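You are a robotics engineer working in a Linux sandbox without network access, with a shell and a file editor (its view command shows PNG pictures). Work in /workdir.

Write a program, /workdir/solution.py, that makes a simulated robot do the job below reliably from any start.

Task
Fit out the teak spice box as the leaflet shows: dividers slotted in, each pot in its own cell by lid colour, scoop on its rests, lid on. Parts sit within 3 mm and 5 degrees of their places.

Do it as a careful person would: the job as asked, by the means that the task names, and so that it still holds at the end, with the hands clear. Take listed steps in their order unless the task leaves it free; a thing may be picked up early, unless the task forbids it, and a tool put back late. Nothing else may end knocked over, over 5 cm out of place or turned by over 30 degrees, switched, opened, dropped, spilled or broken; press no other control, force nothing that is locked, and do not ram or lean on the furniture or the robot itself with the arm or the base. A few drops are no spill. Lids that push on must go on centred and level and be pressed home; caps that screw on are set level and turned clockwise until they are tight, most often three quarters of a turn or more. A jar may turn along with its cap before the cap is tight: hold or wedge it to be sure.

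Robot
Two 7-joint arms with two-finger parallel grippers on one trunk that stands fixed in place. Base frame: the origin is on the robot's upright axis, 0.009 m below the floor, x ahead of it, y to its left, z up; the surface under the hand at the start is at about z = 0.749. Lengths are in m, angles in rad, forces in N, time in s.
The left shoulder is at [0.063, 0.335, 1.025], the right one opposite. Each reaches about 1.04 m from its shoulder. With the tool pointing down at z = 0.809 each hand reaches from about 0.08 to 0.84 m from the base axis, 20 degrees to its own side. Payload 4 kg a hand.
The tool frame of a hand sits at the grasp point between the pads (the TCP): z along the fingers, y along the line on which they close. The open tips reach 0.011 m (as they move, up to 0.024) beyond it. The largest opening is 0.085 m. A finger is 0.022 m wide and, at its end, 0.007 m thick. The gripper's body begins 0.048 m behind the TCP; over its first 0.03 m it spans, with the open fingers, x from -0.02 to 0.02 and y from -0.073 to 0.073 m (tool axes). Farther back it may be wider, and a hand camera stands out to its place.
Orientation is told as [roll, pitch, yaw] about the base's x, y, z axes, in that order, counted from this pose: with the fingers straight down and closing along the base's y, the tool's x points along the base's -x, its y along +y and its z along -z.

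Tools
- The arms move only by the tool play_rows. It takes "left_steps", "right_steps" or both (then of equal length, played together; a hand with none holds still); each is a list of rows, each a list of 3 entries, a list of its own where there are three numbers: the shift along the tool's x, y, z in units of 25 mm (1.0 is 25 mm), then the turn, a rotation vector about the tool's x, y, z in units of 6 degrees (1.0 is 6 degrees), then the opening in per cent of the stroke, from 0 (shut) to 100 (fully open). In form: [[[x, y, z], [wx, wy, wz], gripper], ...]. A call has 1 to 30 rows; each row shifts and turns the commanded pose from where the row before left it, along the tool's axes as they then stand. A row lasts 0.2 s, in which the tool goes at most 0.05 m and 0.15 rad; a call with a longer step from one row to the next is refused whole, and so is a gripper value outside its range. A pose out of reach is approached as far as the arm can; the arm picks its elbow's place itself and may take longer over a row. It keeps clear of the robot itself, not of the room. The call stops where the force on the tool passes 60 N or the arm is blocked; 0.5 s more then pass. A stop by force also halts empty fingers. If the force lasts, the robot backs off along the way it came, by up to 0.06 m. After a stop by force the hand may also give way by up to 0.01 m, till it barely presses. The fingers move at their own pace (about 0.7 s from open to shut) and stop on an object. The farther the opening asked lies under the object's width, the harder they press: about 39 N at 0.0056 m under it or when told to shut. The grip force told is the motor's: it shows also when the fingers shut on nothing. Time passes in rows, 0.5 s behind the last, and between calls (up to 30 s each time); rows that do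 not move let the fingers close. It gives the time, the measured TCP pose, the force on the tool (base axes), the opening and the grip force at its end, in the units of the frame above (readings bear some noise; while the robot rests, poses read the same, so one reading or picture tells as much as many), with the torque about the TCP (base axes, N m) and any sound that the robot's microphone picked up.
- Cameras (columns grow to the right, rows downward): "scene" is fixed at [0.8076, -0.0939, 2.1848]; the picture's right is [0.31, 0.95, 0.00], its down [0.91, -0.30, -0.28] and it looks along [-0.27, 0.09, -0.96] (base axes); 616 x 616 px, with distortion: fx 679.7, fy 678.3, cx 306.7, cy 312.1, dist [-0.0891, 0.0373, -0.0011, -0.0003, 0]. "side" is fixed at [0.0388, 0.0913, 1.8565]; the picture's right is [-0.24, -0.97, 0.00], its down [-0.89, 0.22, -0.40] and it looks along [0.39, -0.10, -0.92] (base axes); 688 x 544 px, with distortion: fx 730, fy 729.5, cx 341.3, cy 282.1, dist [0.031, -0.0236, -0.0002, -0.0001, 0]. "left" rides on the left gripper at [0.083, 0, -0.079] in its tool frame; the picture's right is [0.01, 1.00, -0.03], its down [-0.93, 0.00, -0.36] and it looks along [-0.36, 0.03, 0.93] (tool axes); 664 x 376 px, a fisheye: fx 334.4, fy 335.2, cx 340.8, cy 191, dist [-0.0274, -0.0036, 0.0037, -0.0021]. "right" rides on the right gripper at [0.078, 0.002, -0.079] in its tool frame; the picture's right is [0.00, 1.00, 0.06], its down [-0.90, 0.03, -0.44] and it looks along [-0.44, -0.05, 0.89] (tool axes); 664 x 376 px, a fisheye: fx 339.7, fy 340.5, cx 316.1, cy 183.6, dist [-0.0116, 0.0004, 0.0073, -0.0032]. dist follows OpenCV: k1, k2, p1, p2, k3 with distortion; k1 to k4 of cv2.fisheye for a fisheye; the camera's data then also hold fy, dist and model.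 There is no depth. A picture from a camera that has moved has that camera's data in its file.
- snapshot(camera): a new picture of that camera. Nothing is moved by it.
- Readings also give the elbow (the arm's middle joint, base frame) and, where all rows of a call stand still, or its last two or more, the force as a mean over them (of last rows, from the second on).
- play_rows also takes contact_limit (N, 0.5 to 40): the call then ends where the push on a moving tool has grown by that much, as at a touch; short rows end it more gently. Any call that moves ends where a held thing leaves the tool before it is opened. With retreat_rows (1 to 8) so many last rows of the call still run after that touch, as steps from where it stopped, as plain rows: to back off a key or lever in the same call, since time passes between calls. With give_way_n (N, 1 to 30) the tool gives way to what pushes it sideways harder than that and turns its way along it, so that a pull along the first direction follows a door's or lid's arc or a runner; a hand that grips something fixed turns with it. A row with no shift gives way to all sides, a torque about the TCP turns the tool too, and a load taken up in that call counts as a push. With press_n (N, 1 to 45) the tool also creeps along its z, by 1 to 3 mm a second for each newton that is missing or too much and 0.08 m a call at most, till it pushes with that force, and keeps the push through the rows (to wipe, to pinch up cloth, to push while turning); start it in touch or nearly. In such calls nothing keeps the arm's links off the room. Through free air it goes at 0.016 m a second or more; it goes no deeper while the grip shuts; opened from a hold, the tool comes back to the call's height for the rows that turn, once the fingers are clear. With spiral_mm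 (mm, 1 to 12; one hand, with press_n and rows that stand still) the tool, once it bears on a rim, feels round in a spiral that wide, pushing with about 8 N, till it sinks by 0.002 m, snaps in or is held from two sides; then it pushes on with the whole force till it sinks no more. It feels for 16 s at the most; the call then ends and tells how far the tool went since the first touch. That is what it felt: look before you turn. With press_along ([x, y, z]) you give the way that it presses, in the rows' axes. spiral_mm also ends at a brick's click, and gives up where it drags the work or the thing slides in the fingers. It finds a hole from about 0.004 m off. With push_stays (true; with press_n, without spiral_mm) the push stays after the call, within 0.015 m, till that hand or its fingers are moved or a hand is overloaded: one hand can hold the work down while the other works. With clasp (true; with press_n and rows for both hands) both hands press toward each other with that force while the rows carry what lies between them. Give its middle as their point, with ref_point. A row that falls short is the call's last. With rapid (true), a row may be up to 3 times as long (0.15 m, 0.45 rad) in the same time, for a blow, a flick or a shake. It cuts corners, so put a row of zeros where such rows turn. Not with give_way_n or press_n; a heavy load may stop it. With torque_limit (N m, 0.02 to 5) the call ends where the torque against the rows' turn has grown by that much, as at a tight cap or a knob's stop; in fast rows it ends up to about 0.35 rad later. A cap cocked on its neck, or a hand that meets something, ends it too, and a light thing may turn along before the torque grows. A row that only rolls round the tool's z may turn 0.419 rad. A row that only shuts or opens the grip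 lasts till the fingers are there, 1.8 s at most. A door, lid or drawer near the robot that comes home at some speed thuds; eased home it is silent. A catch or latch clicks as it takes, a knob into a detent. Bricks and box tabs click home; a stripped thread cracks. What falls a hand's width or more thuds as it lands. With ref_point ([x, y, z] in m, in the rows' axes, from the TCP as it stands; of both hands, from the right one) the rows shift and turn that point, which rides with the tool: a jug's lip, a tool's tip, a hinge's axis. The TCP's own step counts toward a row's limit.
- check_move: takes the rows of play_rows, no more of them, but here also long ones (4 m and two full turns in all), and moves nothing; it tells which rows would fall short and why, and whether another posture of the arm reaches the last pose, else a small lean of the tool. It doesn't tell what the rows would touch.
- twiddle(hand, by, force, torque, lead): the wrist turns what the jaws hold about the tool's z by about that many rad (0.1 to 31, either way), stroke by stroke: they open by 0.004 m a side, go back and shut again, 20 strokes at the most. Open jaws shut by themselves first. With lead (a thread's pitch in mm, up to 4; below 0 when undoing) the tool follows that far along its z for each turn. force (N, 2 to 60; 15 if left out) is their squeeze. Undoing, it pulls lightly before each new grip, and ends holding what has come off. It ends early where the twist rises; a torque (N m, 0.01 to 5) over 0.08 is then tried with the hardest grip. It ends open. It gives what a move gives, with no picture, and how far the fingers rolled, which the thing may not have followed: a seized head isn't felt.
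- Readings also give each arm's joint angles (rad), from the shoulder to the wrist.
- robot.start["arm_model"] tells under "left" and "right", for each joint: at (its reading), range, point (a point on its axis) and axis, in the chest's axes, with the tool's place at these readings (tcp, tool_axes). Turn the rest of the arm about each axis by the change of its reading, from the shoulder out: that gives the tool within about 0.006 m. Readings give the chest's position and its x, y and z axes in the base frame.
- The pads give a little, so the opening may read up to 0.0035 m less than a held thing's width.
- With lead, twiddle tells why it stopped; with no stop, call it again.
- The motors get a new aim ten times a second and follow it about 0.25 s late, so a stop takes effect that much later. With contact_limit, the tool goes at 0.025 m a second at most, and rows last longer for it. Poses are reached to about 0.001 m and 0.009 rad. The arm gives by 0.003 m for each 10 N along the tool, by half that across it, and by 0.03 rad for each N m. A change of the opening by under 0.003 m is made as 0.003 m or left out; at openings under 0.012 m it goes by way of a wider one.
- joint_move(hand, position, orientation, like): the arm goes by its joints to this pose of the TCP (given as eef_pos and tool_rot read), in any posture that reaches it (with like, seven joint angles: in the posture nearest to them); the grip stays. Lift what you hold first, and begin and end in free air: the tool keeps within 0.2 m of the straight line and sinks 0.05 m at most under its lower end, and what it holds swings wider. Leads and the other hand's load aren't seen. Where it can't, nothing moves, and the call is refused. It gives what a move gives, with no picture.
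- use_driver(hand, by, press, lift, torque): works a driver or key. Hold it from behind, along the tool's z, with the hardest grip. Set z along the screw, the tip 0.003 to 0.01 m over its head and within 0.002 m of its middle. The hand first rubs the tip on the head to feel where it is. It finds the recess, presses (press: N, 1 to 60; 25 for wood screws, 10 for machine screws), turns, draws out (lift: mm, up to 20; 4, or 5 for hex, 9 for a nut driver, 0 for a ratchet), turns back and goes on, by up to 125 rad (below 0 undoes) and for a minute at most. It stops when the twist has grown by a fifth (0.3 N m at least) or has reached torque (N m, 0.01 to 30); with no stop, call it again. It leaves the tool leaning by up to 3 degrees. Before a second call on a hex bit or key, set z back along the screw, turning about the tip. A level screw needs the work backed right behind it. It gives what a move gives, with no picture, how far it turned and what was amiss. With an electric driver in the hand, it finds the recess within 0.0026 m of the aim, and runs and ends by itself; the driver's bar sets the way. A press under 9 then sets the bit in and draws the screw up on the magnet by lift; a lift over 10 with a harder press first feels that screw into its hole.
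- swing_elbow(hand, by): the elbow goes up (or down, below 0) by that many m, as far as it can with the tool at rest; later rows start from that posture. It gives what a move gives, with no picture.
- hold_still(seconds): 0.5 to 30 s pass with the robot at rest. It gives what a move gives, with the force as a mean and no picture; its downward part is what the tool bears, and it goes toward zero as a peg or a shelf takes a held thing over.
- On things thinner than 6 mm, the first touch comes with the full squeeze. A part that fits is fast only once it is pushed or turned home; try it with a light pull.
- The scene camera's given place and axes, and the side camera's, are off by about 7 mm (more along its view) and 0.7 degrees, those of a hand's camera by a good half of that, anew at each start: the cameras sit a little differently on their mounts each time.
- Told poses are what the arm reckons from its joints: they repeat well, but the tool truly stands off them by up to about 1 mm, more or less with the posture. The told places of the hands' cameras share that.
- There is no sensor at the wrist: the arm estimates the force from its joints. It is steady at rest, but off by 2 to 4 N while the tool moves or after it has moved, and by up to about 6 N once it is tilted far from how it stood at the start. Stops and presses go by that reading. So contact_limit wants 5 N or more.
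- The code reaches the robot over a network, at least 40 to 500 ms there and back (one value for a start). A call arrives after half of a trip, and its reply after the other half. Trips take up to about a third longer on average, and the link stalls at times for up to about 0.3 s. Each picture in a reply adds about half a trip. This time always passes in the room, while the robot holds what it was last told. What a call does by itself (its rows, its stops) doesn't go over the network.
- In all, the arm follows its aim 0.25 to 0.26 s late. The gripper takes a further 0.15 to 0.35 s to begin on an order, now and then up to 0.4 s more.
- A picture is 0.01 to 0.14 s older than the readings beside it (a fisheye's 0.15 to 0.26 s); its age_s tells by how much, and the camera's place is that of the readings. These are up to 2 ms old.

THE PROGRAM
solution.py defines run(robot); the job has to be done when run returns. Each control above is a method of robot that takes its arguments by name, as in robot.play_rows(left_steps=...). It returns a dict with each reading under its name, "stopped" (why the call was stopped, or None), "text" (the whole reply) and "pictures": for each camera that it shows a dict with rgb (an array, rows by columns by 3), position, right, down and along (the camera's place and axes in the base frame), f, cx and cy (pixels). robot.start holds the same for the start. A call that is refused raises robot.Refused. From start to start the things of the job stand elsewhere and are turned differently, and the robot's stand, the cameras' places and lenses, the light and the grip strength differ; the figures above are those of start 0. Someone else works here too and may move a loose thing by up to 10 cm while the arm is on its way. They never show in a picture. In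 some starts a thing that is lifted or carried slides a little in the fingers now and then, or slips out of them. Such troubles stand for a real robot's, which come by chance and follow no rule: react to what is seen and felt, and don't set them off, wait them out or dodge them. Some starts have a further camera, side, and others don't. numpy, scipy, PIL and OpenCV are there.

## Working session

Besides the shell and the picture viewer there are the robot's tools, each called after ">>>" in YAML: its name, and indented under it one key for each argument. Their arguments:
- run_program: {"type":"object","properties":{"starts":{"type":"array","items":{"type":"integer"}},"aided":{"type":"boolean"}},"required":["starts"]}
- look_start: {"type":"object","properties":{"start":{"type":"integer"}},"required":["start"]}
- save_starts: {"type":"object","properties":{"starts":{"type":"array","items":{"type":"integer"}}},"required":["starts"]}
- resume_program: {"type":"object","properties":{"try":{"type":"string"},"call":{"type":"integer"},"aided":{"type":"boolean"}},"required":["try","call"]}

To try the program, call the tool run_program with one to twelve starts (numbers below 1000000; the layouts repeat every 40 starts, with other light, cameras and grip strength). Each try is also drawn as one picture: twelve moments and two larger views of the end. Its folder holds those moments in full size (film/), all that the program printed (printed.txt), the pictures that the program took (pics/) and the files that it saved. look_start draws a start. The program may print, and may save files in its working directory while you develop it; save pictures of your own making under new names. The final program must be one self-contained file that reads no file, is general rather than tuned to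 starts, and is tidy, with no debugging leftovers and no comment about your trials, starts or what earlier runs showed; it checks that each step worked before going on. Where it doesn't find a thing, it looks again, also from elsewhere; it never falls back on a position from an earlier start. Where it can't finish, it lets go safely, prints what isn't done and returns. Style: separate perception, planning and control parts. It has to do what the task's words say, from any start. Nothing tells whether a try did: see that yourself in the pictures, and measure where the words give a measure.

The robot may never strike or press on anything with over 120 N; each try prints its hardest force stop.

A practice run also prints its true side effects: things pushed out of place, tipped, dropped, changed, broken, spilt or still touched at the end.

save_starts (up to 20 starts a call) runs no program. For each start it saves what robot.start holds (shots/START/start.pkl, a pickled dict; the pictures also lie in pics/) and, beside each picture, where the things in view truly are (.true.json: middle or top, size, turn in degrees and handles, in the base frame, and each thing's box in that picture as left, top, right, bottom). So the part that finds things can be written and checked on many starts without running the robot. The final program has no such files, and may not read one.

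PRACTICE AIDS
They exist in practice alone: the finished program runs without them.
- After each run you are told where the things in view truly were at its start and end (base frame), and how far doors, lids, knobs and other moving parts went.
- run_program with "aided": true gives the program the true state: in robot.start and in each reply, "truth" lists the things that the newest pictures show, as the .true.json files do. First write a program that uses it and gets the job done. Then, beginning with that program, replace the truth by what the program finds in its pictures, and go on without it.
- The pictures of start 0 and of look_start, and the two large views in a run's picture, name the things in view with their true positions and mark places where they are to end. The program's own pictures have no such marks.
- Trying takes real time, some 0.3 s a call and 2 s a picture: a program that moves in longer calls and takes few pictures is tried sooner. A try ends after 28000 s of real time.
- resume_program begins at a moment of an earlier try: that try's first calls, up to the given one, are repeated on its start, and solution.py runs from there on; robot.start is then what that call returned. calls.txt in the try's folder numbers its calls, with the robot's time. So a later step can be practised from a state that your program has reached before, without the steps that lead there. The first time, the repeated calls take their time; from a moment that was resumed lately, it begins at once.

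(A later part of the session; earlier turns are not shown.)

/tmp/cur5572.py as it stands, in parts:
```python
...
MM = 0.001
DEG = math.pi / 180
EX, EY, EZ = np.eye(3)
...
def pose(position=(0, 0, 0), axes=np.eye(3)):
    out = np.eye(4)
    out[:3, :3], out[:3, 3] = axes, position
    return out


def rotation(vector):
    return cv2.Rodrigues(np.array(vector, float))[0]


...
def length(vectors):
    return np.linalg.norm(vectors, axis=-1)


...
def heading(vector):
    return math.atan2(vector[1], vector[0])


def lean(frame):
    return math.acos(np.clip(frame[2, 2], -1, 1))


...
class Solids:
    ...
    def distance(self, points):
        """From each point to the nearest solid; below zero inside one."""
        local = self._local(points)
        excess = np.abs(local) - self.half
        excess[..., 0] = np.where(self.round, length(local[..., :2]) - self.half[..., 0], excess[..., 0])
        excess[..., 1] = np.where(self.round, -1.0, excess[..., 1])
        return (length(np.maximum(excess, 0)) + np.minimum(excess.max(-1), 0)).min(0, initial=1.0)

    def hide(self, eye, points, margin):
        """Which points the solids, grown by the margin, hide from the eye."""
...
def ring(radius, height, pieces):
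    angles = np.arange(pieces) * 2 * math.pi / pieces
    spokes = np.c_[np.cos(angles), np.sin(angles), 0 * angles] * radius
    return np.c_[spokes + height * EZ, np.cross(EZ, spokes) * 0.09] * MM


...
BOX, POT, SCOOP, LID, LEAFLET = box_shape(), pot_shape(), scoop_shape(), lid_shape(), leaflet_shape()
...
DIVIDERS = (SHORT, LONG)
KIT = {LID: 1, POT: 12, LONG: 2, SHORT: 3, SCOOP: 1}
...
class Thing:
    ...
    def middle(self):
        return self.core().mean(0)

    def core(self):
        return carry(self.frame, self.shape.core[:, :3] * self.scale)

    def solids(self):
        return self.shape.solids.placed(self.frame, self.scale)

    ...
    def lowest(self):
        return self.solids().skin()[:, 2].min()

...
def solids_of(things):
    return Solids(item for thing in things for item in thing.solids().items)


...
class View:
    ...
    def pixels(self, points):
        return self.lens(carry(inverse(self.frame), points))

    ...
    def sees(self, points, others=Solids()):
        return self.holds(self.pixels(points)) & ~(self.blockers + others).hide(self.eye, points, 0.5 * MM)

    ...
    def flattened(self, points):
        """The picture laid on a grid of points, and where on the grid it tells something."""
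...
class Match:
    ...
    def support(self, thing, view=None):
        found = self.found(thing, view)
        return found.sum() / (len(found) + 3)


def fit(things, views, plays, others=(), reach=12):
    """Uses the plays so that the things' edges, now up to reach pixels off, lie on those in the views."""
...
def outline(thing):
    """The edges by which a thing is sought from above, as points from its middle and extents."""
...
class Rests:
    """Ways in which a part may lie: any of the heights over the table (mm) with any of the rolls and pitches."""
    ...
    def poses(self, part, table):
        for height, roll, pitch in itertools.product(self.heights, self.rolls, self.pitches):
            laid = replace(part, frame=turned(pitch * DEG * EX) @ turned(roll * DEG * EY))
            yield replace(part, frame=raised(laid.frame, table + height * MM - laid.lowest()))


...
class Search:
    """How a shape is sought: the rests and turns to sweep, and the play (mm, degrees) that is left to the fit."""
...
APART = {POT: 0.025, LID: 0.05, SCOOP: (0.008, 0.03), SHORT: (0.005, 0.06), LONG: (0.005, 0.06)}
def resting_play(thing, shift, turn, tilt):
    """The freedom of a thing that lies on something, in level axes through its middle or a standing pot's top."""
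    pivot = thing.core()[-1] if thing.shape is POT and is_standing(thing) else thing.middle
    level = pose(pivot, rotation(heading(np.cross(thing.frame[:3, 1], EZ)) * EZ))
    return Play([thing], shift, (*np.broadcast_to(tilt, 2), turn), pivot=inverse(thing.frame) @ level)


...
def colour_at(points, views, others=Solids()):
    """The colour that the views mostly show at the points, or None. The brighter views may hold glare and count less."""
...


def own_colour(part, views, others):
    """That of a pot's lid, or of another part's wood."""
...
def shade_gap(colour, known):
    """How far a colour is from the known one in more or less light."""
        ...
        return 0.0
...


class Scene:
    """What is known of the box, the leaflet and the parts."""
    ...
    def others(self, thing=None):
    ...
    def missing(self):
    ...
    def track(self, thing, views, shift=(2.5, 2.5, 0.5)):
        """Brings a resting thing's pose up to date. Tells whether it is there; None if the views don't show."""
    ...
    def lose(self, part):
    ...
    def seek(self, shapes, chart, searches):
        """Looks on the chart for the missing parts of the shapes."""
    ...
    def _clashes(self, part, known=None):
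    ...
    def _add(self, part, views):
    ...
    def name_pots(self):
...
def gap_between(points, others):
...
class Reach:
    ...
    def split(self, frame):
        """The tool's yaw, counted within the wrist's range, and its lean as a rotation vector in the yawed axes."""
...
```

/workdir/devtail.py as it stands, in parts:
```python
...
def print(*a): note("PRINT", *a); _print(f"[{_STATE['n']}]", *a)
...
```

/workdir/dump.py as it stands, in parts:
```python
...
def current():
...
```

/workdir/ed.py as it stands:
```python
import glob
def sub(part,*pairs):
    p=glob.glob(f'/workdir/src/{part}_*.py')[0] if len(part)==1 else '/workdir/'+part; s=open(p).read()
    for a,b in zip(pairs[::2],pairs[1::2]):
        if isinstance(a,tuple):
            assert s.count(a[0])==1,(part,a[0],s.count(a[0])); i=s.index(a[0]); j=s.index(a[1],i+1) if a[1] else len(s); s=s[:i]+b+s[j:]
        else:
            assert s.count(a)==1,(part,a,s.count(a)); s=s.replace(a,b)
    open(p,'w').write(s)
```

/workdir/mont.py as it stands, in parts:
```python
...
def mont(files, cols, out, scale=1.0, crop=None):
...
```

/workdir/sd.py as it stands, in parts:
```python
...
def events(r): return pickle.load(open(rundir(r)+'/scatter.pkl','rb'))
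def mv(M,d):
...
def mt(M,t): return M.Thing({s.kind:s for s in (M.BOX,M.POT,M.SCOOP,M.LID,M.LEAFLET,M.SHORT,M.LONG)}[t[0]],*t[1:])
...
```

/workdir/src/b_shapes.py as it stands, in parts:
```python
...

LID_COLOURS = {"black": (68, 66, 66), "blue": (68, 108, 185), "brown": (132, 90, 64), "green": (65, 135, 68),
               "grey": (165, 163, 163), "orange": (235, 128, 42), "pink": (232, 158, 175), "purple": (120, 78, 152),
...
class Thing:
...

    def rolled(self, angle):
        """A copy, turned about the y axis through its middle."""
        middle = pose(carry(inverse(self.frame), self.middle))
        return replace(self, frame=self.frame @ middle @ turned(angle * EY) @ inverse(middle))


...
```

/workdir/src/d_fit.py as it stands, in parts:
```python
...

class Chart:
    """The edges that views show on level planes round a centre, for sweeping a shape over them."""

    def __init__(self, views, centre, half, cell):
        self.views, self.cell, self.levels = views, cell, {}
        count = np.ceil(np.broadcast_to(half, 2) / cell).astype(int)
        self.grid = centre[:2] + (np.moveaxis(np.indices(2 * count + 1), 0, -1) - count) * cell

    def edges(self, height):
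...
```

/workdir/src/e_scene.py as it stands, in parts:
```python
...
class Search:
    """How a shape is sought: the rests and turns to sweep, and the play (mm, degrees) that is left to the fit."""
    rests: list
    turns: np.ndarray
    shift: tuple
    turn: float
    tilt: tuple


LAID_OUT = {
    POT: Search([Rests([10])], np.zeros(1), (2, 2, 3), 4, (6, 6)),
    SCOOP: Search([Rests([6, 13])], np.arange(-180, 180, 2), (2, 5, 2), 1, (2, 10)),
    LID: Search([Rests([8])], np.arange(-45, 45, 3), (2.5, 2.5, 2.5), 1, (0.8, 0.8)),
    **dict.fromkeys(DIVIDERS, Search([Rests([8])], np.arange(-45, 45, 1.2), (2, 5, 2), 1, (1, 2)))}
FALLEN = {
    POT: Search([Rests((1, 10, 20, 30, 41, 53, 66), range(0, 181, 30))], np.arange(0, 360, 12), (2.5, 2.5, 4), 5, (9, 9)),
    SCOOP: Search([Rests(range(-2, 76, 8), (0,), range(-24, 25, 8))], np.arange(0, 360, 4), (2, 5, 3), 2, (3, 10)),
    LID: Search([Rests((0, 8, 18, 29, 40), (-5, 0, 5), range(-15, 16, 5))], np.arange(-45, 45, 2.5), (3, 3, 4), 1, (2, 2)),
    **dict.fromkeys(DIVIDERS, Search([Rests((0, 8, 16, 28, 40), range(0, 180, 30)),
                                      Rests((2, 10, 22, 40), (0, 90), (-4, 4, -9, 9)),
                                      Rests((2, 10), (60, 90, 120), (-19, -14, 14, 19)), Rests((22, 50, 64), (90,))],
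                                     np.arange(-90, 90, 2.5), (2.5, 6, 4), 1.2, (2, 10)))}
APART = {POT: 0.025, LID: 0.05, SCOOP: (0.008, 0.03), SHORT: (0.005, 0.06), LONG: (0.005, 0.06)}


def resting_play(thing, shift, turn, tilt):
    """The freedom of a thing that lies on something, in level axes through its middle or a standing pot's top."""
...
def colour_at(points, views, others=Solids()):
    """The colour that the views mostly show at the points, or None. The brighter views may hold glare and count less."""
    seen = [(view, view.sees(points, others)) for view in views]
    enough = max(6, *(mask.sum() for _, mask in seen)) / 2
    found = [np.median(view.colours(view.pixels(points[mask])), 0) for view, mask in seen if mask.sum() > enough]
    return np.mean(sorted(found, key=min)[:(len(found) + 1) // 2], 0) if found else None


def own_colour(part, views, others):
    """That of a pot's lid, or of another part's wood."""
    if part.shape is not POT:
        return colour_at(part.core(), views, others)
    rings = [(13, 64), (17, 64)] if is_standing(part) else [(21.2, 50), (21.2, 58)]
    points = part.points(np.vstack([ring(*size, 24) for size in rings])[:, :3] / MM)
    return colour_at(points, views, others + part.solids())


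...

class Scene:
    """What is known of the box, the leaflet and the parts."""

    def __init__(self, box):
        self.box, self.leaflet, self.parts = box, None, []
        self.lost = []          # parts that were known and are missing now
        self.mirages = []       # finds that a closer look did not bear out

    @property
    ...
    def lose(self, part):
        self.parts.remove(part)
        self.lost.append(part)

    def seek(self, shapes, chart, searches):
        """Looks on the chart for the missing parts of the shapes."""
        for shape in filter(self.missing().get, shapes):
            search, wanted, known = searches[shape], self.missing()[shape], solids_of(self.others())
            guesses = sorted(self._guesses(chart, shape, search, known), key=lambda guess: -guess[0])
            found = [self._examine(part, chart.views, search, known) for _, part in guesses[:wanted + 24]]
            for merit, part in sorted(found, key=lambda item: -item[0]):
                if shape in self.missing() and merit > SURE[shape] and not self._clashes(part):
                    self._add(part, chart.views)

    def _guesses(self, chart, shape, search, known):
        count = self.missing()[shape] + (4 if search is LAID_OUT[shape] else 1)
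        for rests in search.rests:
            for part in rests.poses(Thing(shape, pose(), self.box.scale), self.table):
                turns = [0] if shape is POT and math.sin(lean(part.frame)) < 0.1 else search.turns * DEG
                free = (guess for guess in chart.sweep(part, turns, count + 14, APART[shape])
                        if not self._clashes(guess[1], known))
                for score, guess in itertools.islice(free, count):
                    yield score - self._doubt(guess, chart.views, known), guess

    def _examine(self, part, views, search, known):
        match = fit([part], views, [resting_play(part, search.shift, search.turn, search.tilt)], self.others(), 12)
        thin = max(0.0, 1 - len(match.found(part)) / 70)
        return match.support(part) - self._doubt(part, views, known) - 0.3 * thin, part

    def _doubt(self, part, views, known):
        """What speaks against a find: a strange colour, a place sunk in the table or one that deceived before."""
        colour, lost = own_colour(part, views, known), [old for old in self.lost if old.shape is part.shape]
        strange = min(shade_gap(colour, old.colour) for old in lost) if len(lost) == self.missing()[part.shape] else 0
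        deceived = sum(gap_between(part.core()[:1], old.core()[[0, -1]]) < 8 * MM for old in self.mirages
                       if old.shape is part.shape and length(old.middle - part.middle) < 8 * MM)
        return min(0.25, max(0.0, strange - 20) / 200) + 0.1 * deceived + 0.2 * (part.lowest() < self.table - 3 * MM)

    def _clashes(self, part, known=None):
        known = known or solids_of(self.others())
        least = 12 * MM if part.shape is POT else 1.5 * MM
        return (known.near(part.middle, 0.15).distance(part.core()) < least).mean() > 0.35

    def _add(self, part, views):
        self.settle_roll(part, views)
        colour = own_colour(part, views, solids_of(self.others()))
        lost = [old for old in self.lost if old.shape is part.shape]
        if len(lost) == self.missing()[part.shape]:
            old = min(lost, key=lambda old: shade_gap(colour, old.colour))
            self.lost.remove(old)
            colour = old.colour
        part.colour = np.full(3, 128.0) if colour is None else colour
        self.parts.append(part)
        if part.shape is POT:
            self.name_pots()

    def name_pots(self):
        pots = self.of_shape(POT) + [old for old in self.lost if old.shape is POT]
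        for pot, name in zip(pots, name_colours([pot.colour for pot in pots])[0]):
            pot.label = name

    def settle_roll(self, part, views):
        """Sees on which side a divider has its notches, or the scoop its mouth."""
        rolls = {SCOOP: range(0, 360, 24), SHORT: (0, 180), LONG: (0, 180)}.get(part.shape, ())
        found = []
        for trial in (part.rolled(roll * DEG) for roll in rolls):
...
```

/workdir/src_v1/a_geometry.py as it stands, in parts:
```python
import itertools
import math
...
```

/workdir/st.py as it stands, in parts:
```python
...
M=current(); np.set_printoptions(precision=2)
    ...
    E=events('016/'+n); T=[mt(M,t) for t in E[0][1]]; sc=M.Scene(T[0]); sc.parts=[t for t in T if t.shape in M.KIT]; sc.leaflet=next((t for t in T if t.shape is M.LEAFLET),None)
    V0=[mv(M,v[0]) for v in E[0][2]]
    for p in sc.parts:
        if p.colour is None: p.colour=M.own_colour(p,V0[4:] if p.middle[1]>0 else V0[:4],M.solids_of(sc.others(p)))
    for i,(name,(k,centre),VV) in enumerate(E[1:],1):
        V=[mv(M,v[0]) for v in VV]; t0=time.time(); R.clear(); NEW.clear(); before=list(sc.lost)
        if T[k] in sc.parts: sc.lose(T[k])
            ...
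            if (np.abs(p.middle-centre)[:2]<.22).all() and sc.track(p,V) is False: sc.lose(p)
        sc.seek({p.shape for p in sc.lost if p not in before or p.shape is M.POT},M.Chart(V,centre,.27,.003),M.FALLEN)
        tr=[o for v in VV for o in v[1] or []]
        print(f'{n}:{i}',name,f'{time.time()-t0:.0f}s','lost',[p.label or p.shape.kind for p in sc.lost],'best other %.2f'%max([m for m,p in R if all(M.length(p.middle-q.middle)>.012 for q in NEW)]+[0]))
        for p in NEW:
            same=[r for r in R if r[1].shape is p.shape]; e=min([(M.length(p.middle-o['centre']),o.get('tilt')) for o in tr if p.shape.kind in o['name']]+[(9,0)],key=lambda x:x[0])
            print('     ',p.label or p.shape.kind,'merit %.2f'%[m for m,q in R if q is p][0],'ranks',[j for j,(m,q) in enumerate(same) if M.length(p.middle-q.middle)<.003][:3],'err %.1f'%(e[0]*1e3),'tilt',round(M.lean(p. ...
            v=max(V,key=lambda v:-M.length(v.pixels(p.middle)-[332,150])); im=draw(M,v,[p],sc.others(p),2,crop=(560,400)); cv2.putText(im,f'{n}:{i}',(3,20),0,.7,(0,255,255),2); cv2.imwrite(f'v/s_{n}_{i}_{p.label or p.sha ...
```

```bash
cd /workdir && cat > q2.py <<'E'
from ed import sub
sub('b','''LID_COLOURS = {''','''LIGHT_WOOD = (195, 152, 98)     # dividers and scoop
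LID_COLOURS = {''','''    def rolled(self, angle):''','''    def swatch(self):
        """Points where the part's own colour shows from above: that of a pot's lid, or that of the wood."""
        if self.shape is POT:
            rings = [(13, 64), (17, 64)] if lean(self.frame) < 50 * DEG else [(21.2, 50), (21.2, 58)]
            points = self.points(np.vstack([ring(*size, 24) for size in rings])[:, :3] / MM)
            return points[~self.solids().hide(self.middle + 100 * EZ, points, 0.0)]
        columns = self.core()[1:-1, None] + np.arange(18)[:, None] * MM * EZ
        outside = self.solids().distance(columns).reshape(columns.shape[:2]) > 0
        return columns[np.arange(len(columns)), outside.argmax(1)]

    def rolled(self, angle):''')
sub('d',('class Chart:',None),'''def shade_gap(colours, known):
    """How far colours are from the known one in more or less light."""
    known = np.asarray(known, np.float32)
    return length(colours - np.clip(colours @ known / (known @ known), 0.55, 1.3)[..., None] * known)


def likeness(colours, palette):
    """From 1 for a colour of the palette to 0 for one that is far from all of them."""
    return np.clip(1.4 - np.min([shade_gap(colours, known) for known in palette], 0) / 30, 0, 1)


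class Chart:
    """What views show on level planes round a centre, for sweeping a shape over them."""

    COLOUR_WEIGHT = 0.2

    def __init__(self, views, centre, half, cell):
        self.views, self.cell = views, cell
        count = np.ceil(np.broadcast_to(half, 2) / cell).astype(int)
        self.grid = centre[:2] + (np.moveaxis(np.indices(2 * count + 1), 0, -1) - count) * cell
        self.planes = functools.cache(self._planes)

    def _planes(self, height, palette):
        """At each cell the strength of an edge, as a vector at twice the angle of its normal, and a likeness."""
        total, seen_by = 0.0, 0.0
        for view in self.views:
            image, seen = view.flattened(np.dstack([self.grid, np.full(self.grid.shape[:2], height)]))
            along_x, along_y = (cv2.Sobel(image, -1, dx, 1 - dx) / 8 for dx in (0, 1))
            doubled = np.dstack([(along_x ** 2 - along_y ** 2).sum(-1), (2 * along_x * along_y).sum(-1)])
            size = length(doubled)[..., None]
            alike = likeness(image, palette) if palette else 0 * size
            total += np.dstack([doubled / (size + 12 * np.sqrt(size) + 30), alike]) * seen[..., None]
            seen_by += seen
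        mean = (total / np.maximum(seen_by, 0.7 * len(self.views))[..., None]).astype(np.float32)
        mean[..., :2] -= 0.7 * cv2.blur(mean[..., :2], (13, 13))
        return np.moveaxis(mean, -1, 0)

    def sweep(self, thing, turns, count, apart, palette=()):
        """Yields the best places for the thing at its height, turned by any of the angles, as (score, thing)."""
        middle, (rows, columns) = thing.middle, self.grid.shape[:2]
        edges, extents = outline(thing)
        spots = thing.swatch()[::2] - middle if palette else edges[:0]
        points = np.vstack([edges, edges, spots])
        margin = math.ceil(length(points).max() / self.cell) + 1
        heights = np.round((points[:, 2] + middle[2]) / (2 * MM)) * 2 * MM
        padded = {height: np.pad(self.planes(height, palette), ((0, 0), (margin, margin), (margin, margin)))
                  for height in set(heights)}
        planes = [padded[height][min(index // len(edges), 2)] for index, height in enumerate(heights)]
        best, best_turn = np.full((rows, columns), -1.0, np.float32), np.zeros((rows, columns))
        for turn in turns:
            cells = np.round(points @ rotation(turn * EZ)[:2].T / self.cell).astype(int) + margin
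            angles = 2 * (np.arctan2(extents[:, 1], extents[:, 0]) + turn)
            shares = np.r_[np.r_[np.cos(angles), np.sin(angles)] / -len(edges),
                           [self.COLOUR_WEIGHT / len(spots) for _ in spots]]
            score = np.zeros((rows, columns), np.float32)
            for plane, (row, column), share in zip(planes, cells.tolist(), shares.tolist()):
                cv2.scaleAdd(plane[row:row + rows, column:column + columns], share, score, score)
            best_turn[score > best] = turn
            best = np.maximum(best, score)
        for _ in range(count):
            cell = np.unravel_index(best.argmax(), best.shape)
            frame = pose([*self.grid[cell], middle[2]], rotation(best_turn[cell] * EZ)) @ pose(-middle) @ thing.frame
            yield float(best[cell]), replace(thing, frame=frame)
            own_axes = rotation((heading(frame[:3, 1]) - math.pi / 2) * EZ)[:2, :2]
            best[length((self.grid - self.grid[cell]) @ own_axes / apart) < 1] = -1
''')
sub('a','import itertools','import functools\nimport itertools')
sub('e',('def own_colour','class Scene'),'',
'''    seen = [(view, view.sees(points, others)) for view in views]
    enough = max(6, *(mask.sum() for _, mask in seen)) / 2
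''','''    seen = [(view, view.sees(points, others)) for view in views if len(points)]
    enough = max([6] + [mask.sum() for _, mask in seen]) / 2
''',('    def seek(self, shapes','    def _clashes'),'''    def seek(self, shapes, chart, searches):
        """Looks on the chart for the missing parts of the shapes."""
        for shape in filter(self.missing().get, shapes):
            search, known, tried, found = searches[shape], solids_of(self.others()), [], []
            for _, part in sorted(self._guesses(chart, shape, search), key=lambda guess: -guess[0]):
                alike = sum(length(part.middle - middle) < 20 * MM for middle in tried)
                if len(tried) < self.missing()[shape] + search.tries and alike < 6 and not self._clashes(part, known):
                    tried.append(part.middle)
                    found.append(self._examine(part, chart.views, search, known))
            for merit, part in sorted(found, key=lambda item: -item[0]):
                if shape in self.missing() and merit > search.least and not self._clashes(part):
                    self._add(part, chart.views)

    def _palette(self, shape):
        """The colours that a missing part of the shape may have, as far as they are known."""
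        lost = [tuple(old.colour) for old in self.lost if old.shape is POT]
        return {LID: (), POT: tuple(lost) if len(lost) == self.missing().get(POT) else ()}.get(shape, (LIGHT_WOOD,))

    def _guesses(self, chart, shape, search):
        for rests in search.rests:
            for part in rests.poses(Thing(shape, pose(), self.box.scale), self.table):
                turns = [0] if shape is POT and math.sin(lean(part.frame)) < 0.1 else search.turns * DEG
                yield from chart.sweep(part, turns, KIT[shape] + 5, APART[shape], self._palette(shape))

    def _examine(self, part, views, search, known):
        """Fits a guess, and gives its support less what speaks against it."""
        match = fit([part], views, [resting_play(part, search.shift, search.turn, search.tilt)], self.others(), 12)
        colour, palette = colour_at(part.swatch(), views, known), self._palette(part.shape)
        strange = 0.0 if not palette else 0.3 if colour is None else 1 - likeness(colour, palette)
        hidden = max(0.0, 1 - len(match.found(part)) / 70)
        sunk = part.lowest() < self.table - 3 * MM
        deceived = sum(gap_between(part.core()[:1], old.core()[[0, -1]]) < 8 * MM for old in self.mirages
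                       if old.shape is part.shape and length(old.middle - part.middle) < 8 * MM)
        part.info = (round(match.support(part), 2), len(match.found(part)), round(float(strange), 1))
        return match.support(part) - 0.12 * strange - 0.3 * hidden - 0.2 * sunk - 0.1 * deceived, part

''',('        colour = own_colour(part, views, solids_of(self.others()))','    def name_pots'),'''        if part.shape is POT:
            colour = colour_at(part.swatch(), views, solids_of(self.others()) + part.solids())
            part.colour = np.full(3, 128.0) if colour is None else colour
            if self._palette(POT):
                old = min(self.lost, key=lambda old: shade_gap(part.colour, old.colour))
                self.lost.remove(old)
                part.colour = old.colour
        self.parts.append(part)
        if part.shape is POT:
            self.name_pots()

''','''        self.lost.append(part)
''','''        if part.shape is POT:
            self.lost.append(part)
''','''    tilt: tuple
''','''    tilt: tuple
    tries: int
    least: float
''',('LAID_OUT = {','APART'),'''LAID_OUT = {
    POT: Search([Rests([10])], np.zeros(1), (2, 2, 3), 4, (6, 6), 4, 0.5),
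    SCOOP: Search([Rests([6, 13])], np.arange(-180, 180, 2), (2, 5, 2), 1, (2, 10), 6, 0.48),
    LID: Search([Rests([8])], np.arange(-45, 45, 3), (2.5, 2.5, 2.5), 1, (0.8, 0.8), 4, 0.5),
    **dict.fromkeys(DIVIDERS, Search([Rests([8])], np.arange(-45, 45, 1.2), (2, 5, 2), 1, (1, 2), 4, 0.55))}
FALLEN = {
    POT: Search([Rests((1, 10, 20, 30, 41, 53, 66), (0, 25, 48, 70, 90, 110, 132, 155, 180))], np.arange(0, 360, 10),
                (2.5, 2.5, 4), 5, (8, 8), 50, 0.54),
    SCOOP: Search([Rests(range(-2, 76, 8), (0,), range(-24, 25, 8))], np.arange(0, 360, 4),
                  (2, 5, 3), 2, (3, 10), 20, 0.52),
    LID: Search([Rests((0, 8, 18, 29, 40), (-5, 0, 5), range(-15, 16, 5))], np.arange(-45, 45, 2.5),
                (3, 3, 4), 1, (2, 2), 12, 0.55),
    **dict.fromkeys(DIVIDERS, Search([Rests((0, 8, 16, 28, 40), range(0, 180, 30)),
                                      Rests((2, 10, 22, 40), (0, 90), (-4, 4, -9, 9)),
                                      Rests((2, 10), (60, 90, 120), (-19, -14, 14, 19)), Rests((22, 50, 64), (90,))],
                                     np.arange(-90, 90, 2.5), (2.5, 6, 4), 1.2, (2, 10), 36, 0.55))}
''')
sub('st.py',"""    V0=[mv(M,v[0]) for v in E[0][2]]
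    for p in sc.parts:
        if p.colour is None: p.colour=M.own_colour(p,V0[4:] if p.middle[1]>0 else V0[:4],M.solids_of(sc.others(p)))
""","","before=list(sc.lost)","before=sc.missing()","{p.shape for p in sc.lost if p not in before or p.shape is M.POT}","[s for s,c in sc.missing().items() if c!=before.get(s) or s is M.POT]",
"[p.label or p.shape.kind for p in sc.lost]","[p.label for p in sc.lost]+[s.kind[:2] for s in sc.missing() if s is not M.POT]","'best other %.2f'%max([m for m,p in R if all(M.length(p.middle-q.middle)>.012 for q in NEW)]+[0]))","'other %.2f %s'%max([(m,np.array(p.info)) for m,p in R if all(M.length(p.middle-q.middle)>.03 for q in NEW)]+[(0,0)],key=lambda x:x[0]))",
"'ranks',","*p.info,'ranks',","p.rolls if len(p.rolls) else ''","p.rolls if len(p.rolls)==2 else ''","        V=[mv(M,v[0]) for v in VV]; t0","        if name=='lid': continue\n        V=[mv(M,v[0]) for v in VV]; t0")
E
python q2.py; rm v/s_*; (python st.py 3 8 13 > /tmp/a.txt 2>&1 &  python st.py 17 22 39 > /tmp/b.txt 2>&1; wait); cat /tmp/a.txt /tmp/b.txt | sed 's/ divider//; s/   */ /g'
```

```text
3:1 middle short 10s lost [] other 0.79 [ 0.83 82. 0.3 ]
 short merit 0.81 0.83 273 0.2 ranks [0, 1, 2] err 1.8 tilt 86 87 [0.83 0.76]
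3:2 right short 10s lost [] other 0.64 [ 0.84 44. 0.7 ]
 short merit 0.65 0.7 65 0.3 ranks [22, 24] err 174.0 tilt 86 0 [0.69 0.62]
3:3 black pot 9s lost [] other 0.47 [ 0.47 286. 0. ]
 black merit 0.66 0.66 286 0.0 ranks [0, 1, 3] err 0.9 tilt 89 90 
3:4 yellow pot 25s lost [] other 0.58 [ 0.58 272. 0. ]
 yellow merit 0.74 0.74 345 0.0 ranks [4, 6, 13] err 0.5 tilt 81 80 
 long merit 0.79 0.8 275 0.0 ranks [0, 1, 2] err 0.7 tilt 64 64 [0.8 0.7]
3:5 purple pot 11s lost [] other 0.56 [ 0.56 304. 0. ]
 teal merit 0.73 0.73 316 0.0 ranks [0, 1, 2] err 48.6 tilt 1 71 
 purple merit 0.72 0.72 302 0.0 ranks [9, 12, 14] err 0.2 tilt 71 71 
8:1 back long 14s lost [] other 0.70 [ 0.7 283. 0. ]
 long merit 0.78 0.78 326 0.0 ranks [0, 1, 2] err 1.2 tilt 92 92 [0.78 0.87]
8:2 scoop 10s lost [] other 0.46 [ 0.46 104. 0. ]
 scoop merit 0.66 0.66 215 0.0 ranks [0, 1, 2] err 9000.0 tilt 141 0 
8:3 purple pot 10s lost ['purple'] other 0.42 [ 0.54 154. 1. ]
8:4 grey pot 10s lost ['purple'] other 0.47 [ 0.47 193. 0. ]
 grey merit 0.72 0.72 265 0.0 ranks [2, 3, 4] err 137.4 tilt 53 0 
8:5 right short 20s lost ['purple'] other 0.73 [ 0.74 66. 0. ]
 short merit 0.75 0.76 251 0.1 ranks [0, 3, 9] err 0.9 tilt 91 91 [0.76 0.85]
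8:6 front long 25s lost ['purple'] other 0.62 [ 0.64 173. 0.2 ]
 long merit 0.79 0.79 314 0.0 ranks [0, 2, 4] err 0.3 tilt 0 0 [0.79 0.73]
8:7 middle short 18s lost ['purple'] other 0.55 [ 0.56 110. 0.1 ]
 short merit 0.76 0.76 253 0.0 ranks [10, 11, 12] err 0.9 tilt 0 0 [0.76 0.75]
8:8 black pot 11s lost ['purple', 'black'] other 0.53 [ 0.56 233. 0.3 ]
13:1 front long 14s lost [] other 0.54 [ 0.54 228. 0. ]
 long merit 0.62 0.62 311 0.0 ranks [0, 1, 5] err 0.8 tilt 72 61 [0.62 0.73]
13:2 brown pot 9s lost [] other 0.46 [ 0.46 239. 0. ]
 brown merit 0.58 0.58 241 0.0 ranks [3, 20, 22] err 2.0 tilt 88 90 
13:3 green pot 10s lost [] other 0.53 [ 0.53 268. 0. ]
 orange merit 0.74 0.74 282 0.0 ranks [0, 1, 2] err 2.1 tilt 1 0 
 green merit 0.65 0.65 237 0.0 ranks [24, 26, 40] err 1.5 tilt 91 90 
13:4 right short 11s lost [] other 0.71 [ 0.71 257. 0. ]
 short merit 0.73 0.73 253 0.0 ranks [34, 36] err 109.6 tilt 167 89 [0.71 0.74]
13:5 purple pot 11s lost [] other 0.53 [ 0.53 337. 0. ]
 orange merit 0.74 0.74 342 0.0 ranks [0, 1, 2] err 1.8 tilt 1 0 
 purple merit 0.73 0.73 279 0.0 ranks [8, 10, 13] err 2.1 tilt 89 90 
13:6 middle short 11s lost [] other 0.52 [ 0.53 118. 0.1 ]
 short merit 0.69 0.72 198 0.2 ranks [9, 10, 14] err 1.5 tilt 58 59 [0.71 0.78]
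 short merit 0.59 0.66 62 0.3 ranks [27, 37] err 217.3 tilt 74 59 [0.6 0.72]
13:7 back long 24s lost [] other 0.60 [ 0.64 115. 0.3 ]
 long merit 0.74 0.75 301 0.1 ranks [0, 1, 4] err 1.3 tilt 52 52 [0.75 0.61]
 scoop merit 0.75 0.75 145 0.0 ranks [1, 2, 3] err 9000.0 tilt 5 0 
17:1 right short 10s lost [] other 0.59 [ 0.59 232. 0. ]
 short merit 0.74 0.74 244 0.0 ranks [0, 1, 2] err 0.8 tilt 90 90 [0.74 0.83]
17:2 purple pot 10s lost ['purple'] other 0.35 [ 0.43 88. 0.7 ]
17:3 white pot 9s lost ['purple', 'white'] other 0.47 [ 0.47 90. 0. ]
17:4 middle short 19s lost ['purple', 'white'] other 0.53 [ 0.57 221. 0.4 ]
 short merit 0.79 0.83 258 0.3 ranks [0, 1, 2] err 1.5 tilt 99 99 [0.83 0.71]
 short merit 0.61 0.64 211 0.3 ranks [7] err 5.2 tilt 84 99 [0.55 0.57]
17:5 front long 23s lost ['purple', 'white'] other 0.59 [ 0.59 328. 0. ]
 long merit 0.69 0.69 325 0.0 ranks [0, 1, 3] err 1.0 tilt 91 90 [0.69 0.79]
17:6 back long 23s lost ['purple', 'white'] other 0.59 [ 0.59 305. 0. ]
 long merit 0.71 0.73 332 0.1 ranks [0, 1, 2] err 1.7 tilt 82 80 [0.73 0.84]
17:7 red pot 9s lost ['purple', 'white'] other 0.53 [ 0.53 302. 0. ]
 red merit 0.69 0.69 290 0.0 ranks [1, 2, 4] err 0.9 tilt 90 90 
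17:8 brown pot 10s lost ['purple', 'white'] other 0.55 [ 0.59 166. 0.3 ]
 brown merit 0.64 0.64 253 0.0 ranks [18] err 0.9 tilt 84 90 
 black merit 0.64 0.64 340 0.0 ranks [0, 4, 7] err 1.2 tilt 1 0 
22:1 grey pot 11s lost [] other 0.46 [ 0.47 232. 0.1 ]
 white merit 0.78 0.78 337 0.0 ranks [0, 1, 2] err 1.7 tilt 2 0 
 grey merit 0.75 0.75 297 0.0 ranks [8, 11, 14] err 68.4 tilt 89 0 
22:2 front long 16s lost [] other 0.58 [ 0.59 206. 0.1 ]
 long merit 0.63 0.64 322 0.1 ranks [4] err 0.5 tilt 124 124 [0.63 0.75]
22:3 brown pot 11s lost ['brown'] other 0.48 [ 0.48 146. 0. ]
 orange merit 0.75 0.75 289 0.0 ranks [0, 1, 2] err 3.2 tilt 1 0 
22:4 right short 20s lost ['brown'] other 0.78 [ 0.8 152. 0.2]
 short merit 0.73 0.73 254 0.0 ranks [0, 1, 24] err 0.5 tilt 85 85 [0.73 0.82]
22:5 back long 23s lost ['brown'] other 0.59 [ 0.59 318. 0. ]
 long merit 0.75 0.77 318 0.2 ranks [0, 1, 2] err 0.8 tilt 0 0 [0.77 0.7 ]
22:6 middle short 19s lost ['brown'] other 0.56 [ 0.56 233. 0. ]
 short merit 0.72 0.72 253 0.0 ranks [0, 1, 2] err 1.1 tilt 90 90 [0.72 0.83]
 short merit 0.70 0.7 268 0.0 ranks [6, 8, 9] err 0.5 tilt 87 90 [0.73 0.83]
39:1 green pot 10s lost [] other 0.49 [ 0.49 236. 0. ]
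 green merit 0.61 0.61 209 0.0 ranks [0, 4, 5] err 1.4 tilt 87 90 
39:2 back long 15s lost [] other 0.58 [ 0.59 303. 0. ]
 long merit 0.65 0.66 299 0.1 ranks [0, 5, 6] err 3.3 tilt 19 30 [0.66 0.58]
39:3 middle short 10s lost [] other 0.47 [ 0.5 92. 0.3]
 short merit 0.56 0.57 246 0.1 ranks [7, 8, 10] err 9.3 tilt 96 44 [0.55 0.53]
39:4 scoop 11s lost [] other 0.37 [ 0.37 161. 0. ]
 scoop merit 0.70 0.71 215 0.1 ranks [0, 1, 2] err 9000.0 tilt 142 0 
39:5 black pot 10s lost [] other 0.48 [ 0.48 181. 0. ]
 black merit 0.65 0.65 248 0.0 ranks [0, 3, 4] err 0.7 tilt 45 44 
39:6 front long 15s lost ['lo'] other 0.48 [ 0.48 115. 0. ]
39:7 purple pot 10s lost ['lo'] other 0.37 [ 0.45 174. 0.7 ]
 purple merit 0.63 0.67 127 0.3 ranks [0, 2, 3] err 9000.0 tilt 178 0 
39:8 pink pot 33s lost ['pink'] other 0.63 [ 0.64 258. 0. ]
 long merit 0.78 0.78 289 0.0 ranks [0, 2, 3] err 9000.0 tilt 90 0 [0.78 0.65]
 long merit 0.72 0.72 320 0.0 ranks [1, 8, 9] err 9000.0 tilt 96 0 [0.72 0.83]
 scoop merit 0.68 0.69 202 0.1 ranks [0, 1, 2] err 9000.0 tilt 176 0 
```

```bash
cd /workdir && cat > q.py <<'E'
from sd import *
M=current(); ims=[]
for n,i in ((3,2),(13,4),(39,3),(39,6),(8,8)):
    E=events(f'016/{n}'); name,(k,centre),VV=E[i]; V=[mv(M,v[0]) for v in VV]
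    c={3:(.296,-.307,.759),13:(.45,-.06,.775),8:(.575,.203,.766)}.get(n) or {3:(.349,-.427,.767),6:(.39,.235,.75)}[i]
    print(n,i,centre,{(o['name'],*o['centre'],o.get('tilt')) for v in VV for o in v[1] if name.split()[1] in o['name'] and 'pot' not in name})
    for v in V: ims.append(cv2.resize(cv2.getRectSubPix(v.rgb.astype(np.uint8)[...,::-1].copy(),(240,170),tuple(map(float,v.pixels(np.array(c))))),None,fx=1.5,fy=1.5,interpolation=cv2.INTER_CUBIC))
mont(ims,4,'v/a.png')
E
python q.py
```

```text
3 2 [ 0.3 -0.3  0.8] {('short divider', 0.354, -0.304, 0.762, 0), ('short divider', 0.296, -0.307, 0.759, 126), ('short divider', 0.478, -0.08, 0.77, 87)}
13 4 [ 0.5 -0.1  0.8] {('short divider', 0.324, -0.292, 0.753, 0), ('short divider', 0.469, -0.056, 0.767, 89), ('short divider', 0.346, -0.294, 0.753, 0)}
39 3 [ 0.4 -0.4  0.8] {('short divider', 0.328, -0.427, 0.768, 7), ('short divider', 0.352, -0.427, 0.771, 44), ('short divider', 0.403, -0.431, 0.768, 0)}
39 6 [ 0.6 -0.1  0.8] {('long divider', 0.421, 0.236, 0.767, 113), ('long divider', 0.538, 0.015, 0.8, 30)}
8 8 [0.6 0.2 0.8] set()
```

View /workdir/v/a.png

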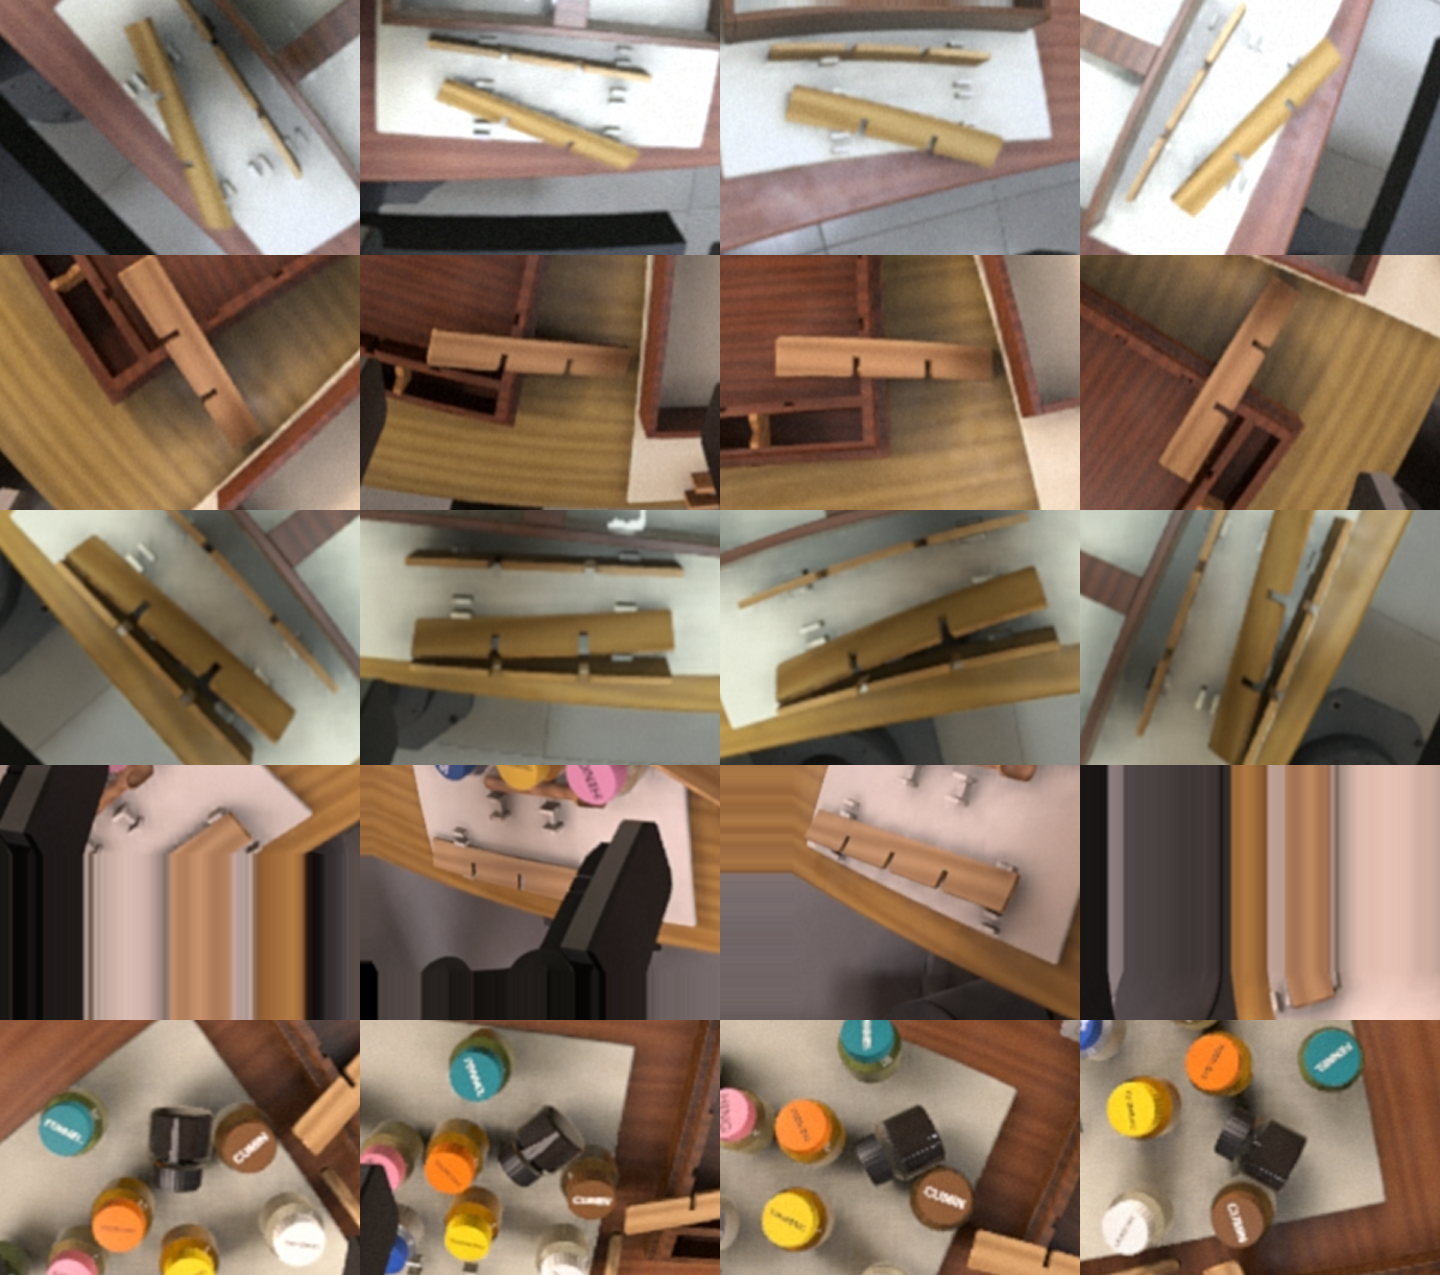

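```bash
cd /workdir && cat > q.py <<'E'
from sd import *
M=current(); np.set_printoptions(precision=0); ims=[]
for n,i in ((3,2),(13,4),(39,3),(8,8)):
    E=events(f'016/{n}'); T=[mt(M,t) for t in E[0][1]]; sc=M.Scene(T[0]); sc.parts=[t for t in T if t.shape in M.KIT]; sc.leaflet=next((t for t in T if t.shape is M.LEAFLET),None)
    name,(k,centre),VV=E[i]; V=[mv(M,v[0]) for v in VV]; p=T[k]; sc.lose(p)
    for q in list(sc.parts):
        if (np.abs(q.middle-centre)[:2]<.22).all() and sc.track(q,V) is False: sc.lose(q); print('lost',q.shape.kind,q.label)
    known=M.solids_of(sc.others()); c=np.array({3:(.296,-.307,.759),13:(.469,-.056,.767),8:(.575,.203,.766),39:(.352,-.427,.771)}[n])
    G=sorted(sc._guesses(M.Chart(V,centre,.27,.003),p.shape,M.FALLEN[p.shape]),key=lambda g:-g[0]); m=0; j=0
    for s,g in G:
        if sc._clashes(g,known): continue
        ok=M.length(g.middle-c)<.012; j+=1
        if j<3 or ok and m<4:
            m+=ok; e=M.length(g.middle-c); l=M.lean(g.frame); r=sc._examine(g,V,M.FALLEN[p.shape],known)[0]; print(n,i,'   ',j,'%.2f'%s,g.middle*1e3,round(l/M.DEG),round(M.lean(g.frame)/M.DEG),'%.2f'%r,*g.info,'err %.0f %.1f'%(e*1e3,M.length(g.middle-c)*1e3))
        if m>3: break
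    print([ (v.eye-centre)*1e3 for v in V])
E
python q.py
```

```text
lost short divider 
3 2     1 0.54 [ 467. -321.  797.] 90 88 0.35 0.4 122 0.4 err 176 175.8
3 2     2 0.51 [ 468. -328.  779.] 90 91 0.27 0.38 52 0.3 err 168 174.5
3 2     38 0.44 [ 306. -310.  754.] 0 1 0.53 0.53 270 0.0 err 12 11.3
3 2     40 0.43 [ 305. -311.  753.] 4 2 0.52 0.52 262 0.0 err 8 11.3
3 2     42 0.43 [ 297. -308.  760.] 30 51 0.58 0.59 257 0.1 err 3 1.4
3 2     43 0.43 [ 296. -308.  760.] 90 75 0.54 0.55 260 0.1 err 1 1.0
[array([102.,  27., 336.]), array([146.,  34., 347.]), array([-50., 124., 336.]), array([ 17.,  15., 360.])]
13 4     1 0.61 [469. -57. 768.] 90 91 0.71 0.71 257 0.0 err 2 1.3
13 4     2 0.59 [469. -57. 768.] 90 91 0.71 0.71 257 0.0 err 6 1.3
13 4     5 0.56 [469. -57. 768.] 90 91 0.71 0.71 258 0.0 err 1 1.3
13 4     9 0.54 [469. -59. 771.] 90 95 0.60 0.6 268 0.0 err 5 4.9
[array([-18.,  39., 351.]), array([105.,  21., 349.]), array([-100.,   17.,  354.]), array([ 13., -32., 351.])]
39 3     1 0.59 [ 526. -441.  791.] 90 89 0.24 0.35 53 0.3 err 179 175.3
39 3     2 0.58 [ 526. -441.  792.] 90 87 0.38 0.42 75 0.3 err 178 176.0
39 3     8 0.55 [ 349. -426.  764.] 90 96 0.50 0.51 245 0.1 err 10 7.5
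39 3     9 0.55 [ 349. -427.  762.] 90 96 0.56 0.57 234 0.1 err 9 9.2
39 3     12 0.55 [ 349. -427.  762.] 90 96 0.56 0.57 246 0.1 err 8 9.2
39 3     13 0.55 [ 349. -427.  763.] 90 97 0.56 0.57 234 0.1 err 4 9.0
[array([ 35.,  10., 347.]), array([113., -22., 347.]), array([ 26., -84., 315.]), array([ 11., -67., 345.])]
lost pot grey
lost pot purple
lost pot orange
lost long divider 
lost scoop 
8 8     1 0.82 [573. 267. 772.] 0 1 0.79 0.79 343 0.0 err 63 64.5
8 8     2 0.80 [573. 267. 772.] 0 1 0.79 0.79 343 0.0 err 66 64.5
8 8     12 0.52 [579. 197. 764.] 0 13 0.52 0.52 341 0.0 err 11 7.5
8 8     33 0.45 [583. 193. 769.] 132 120 0.49 0.49 233 0.0 err 9 13.0
8 8     40 0.43 [577. 195. 762.] 25 21 0.29 0.49 318 0.0 err 8 9.1
8 8     47 0.42 [578. 198. 768.] 155 156 0.49 0.49 174 0.0 err 9 5.9
[array([  6., -34., 349.]), array([115.,   3., 345.]), array([-94.,   7., 352.]), array([ -4.,  51., 348.])]
```

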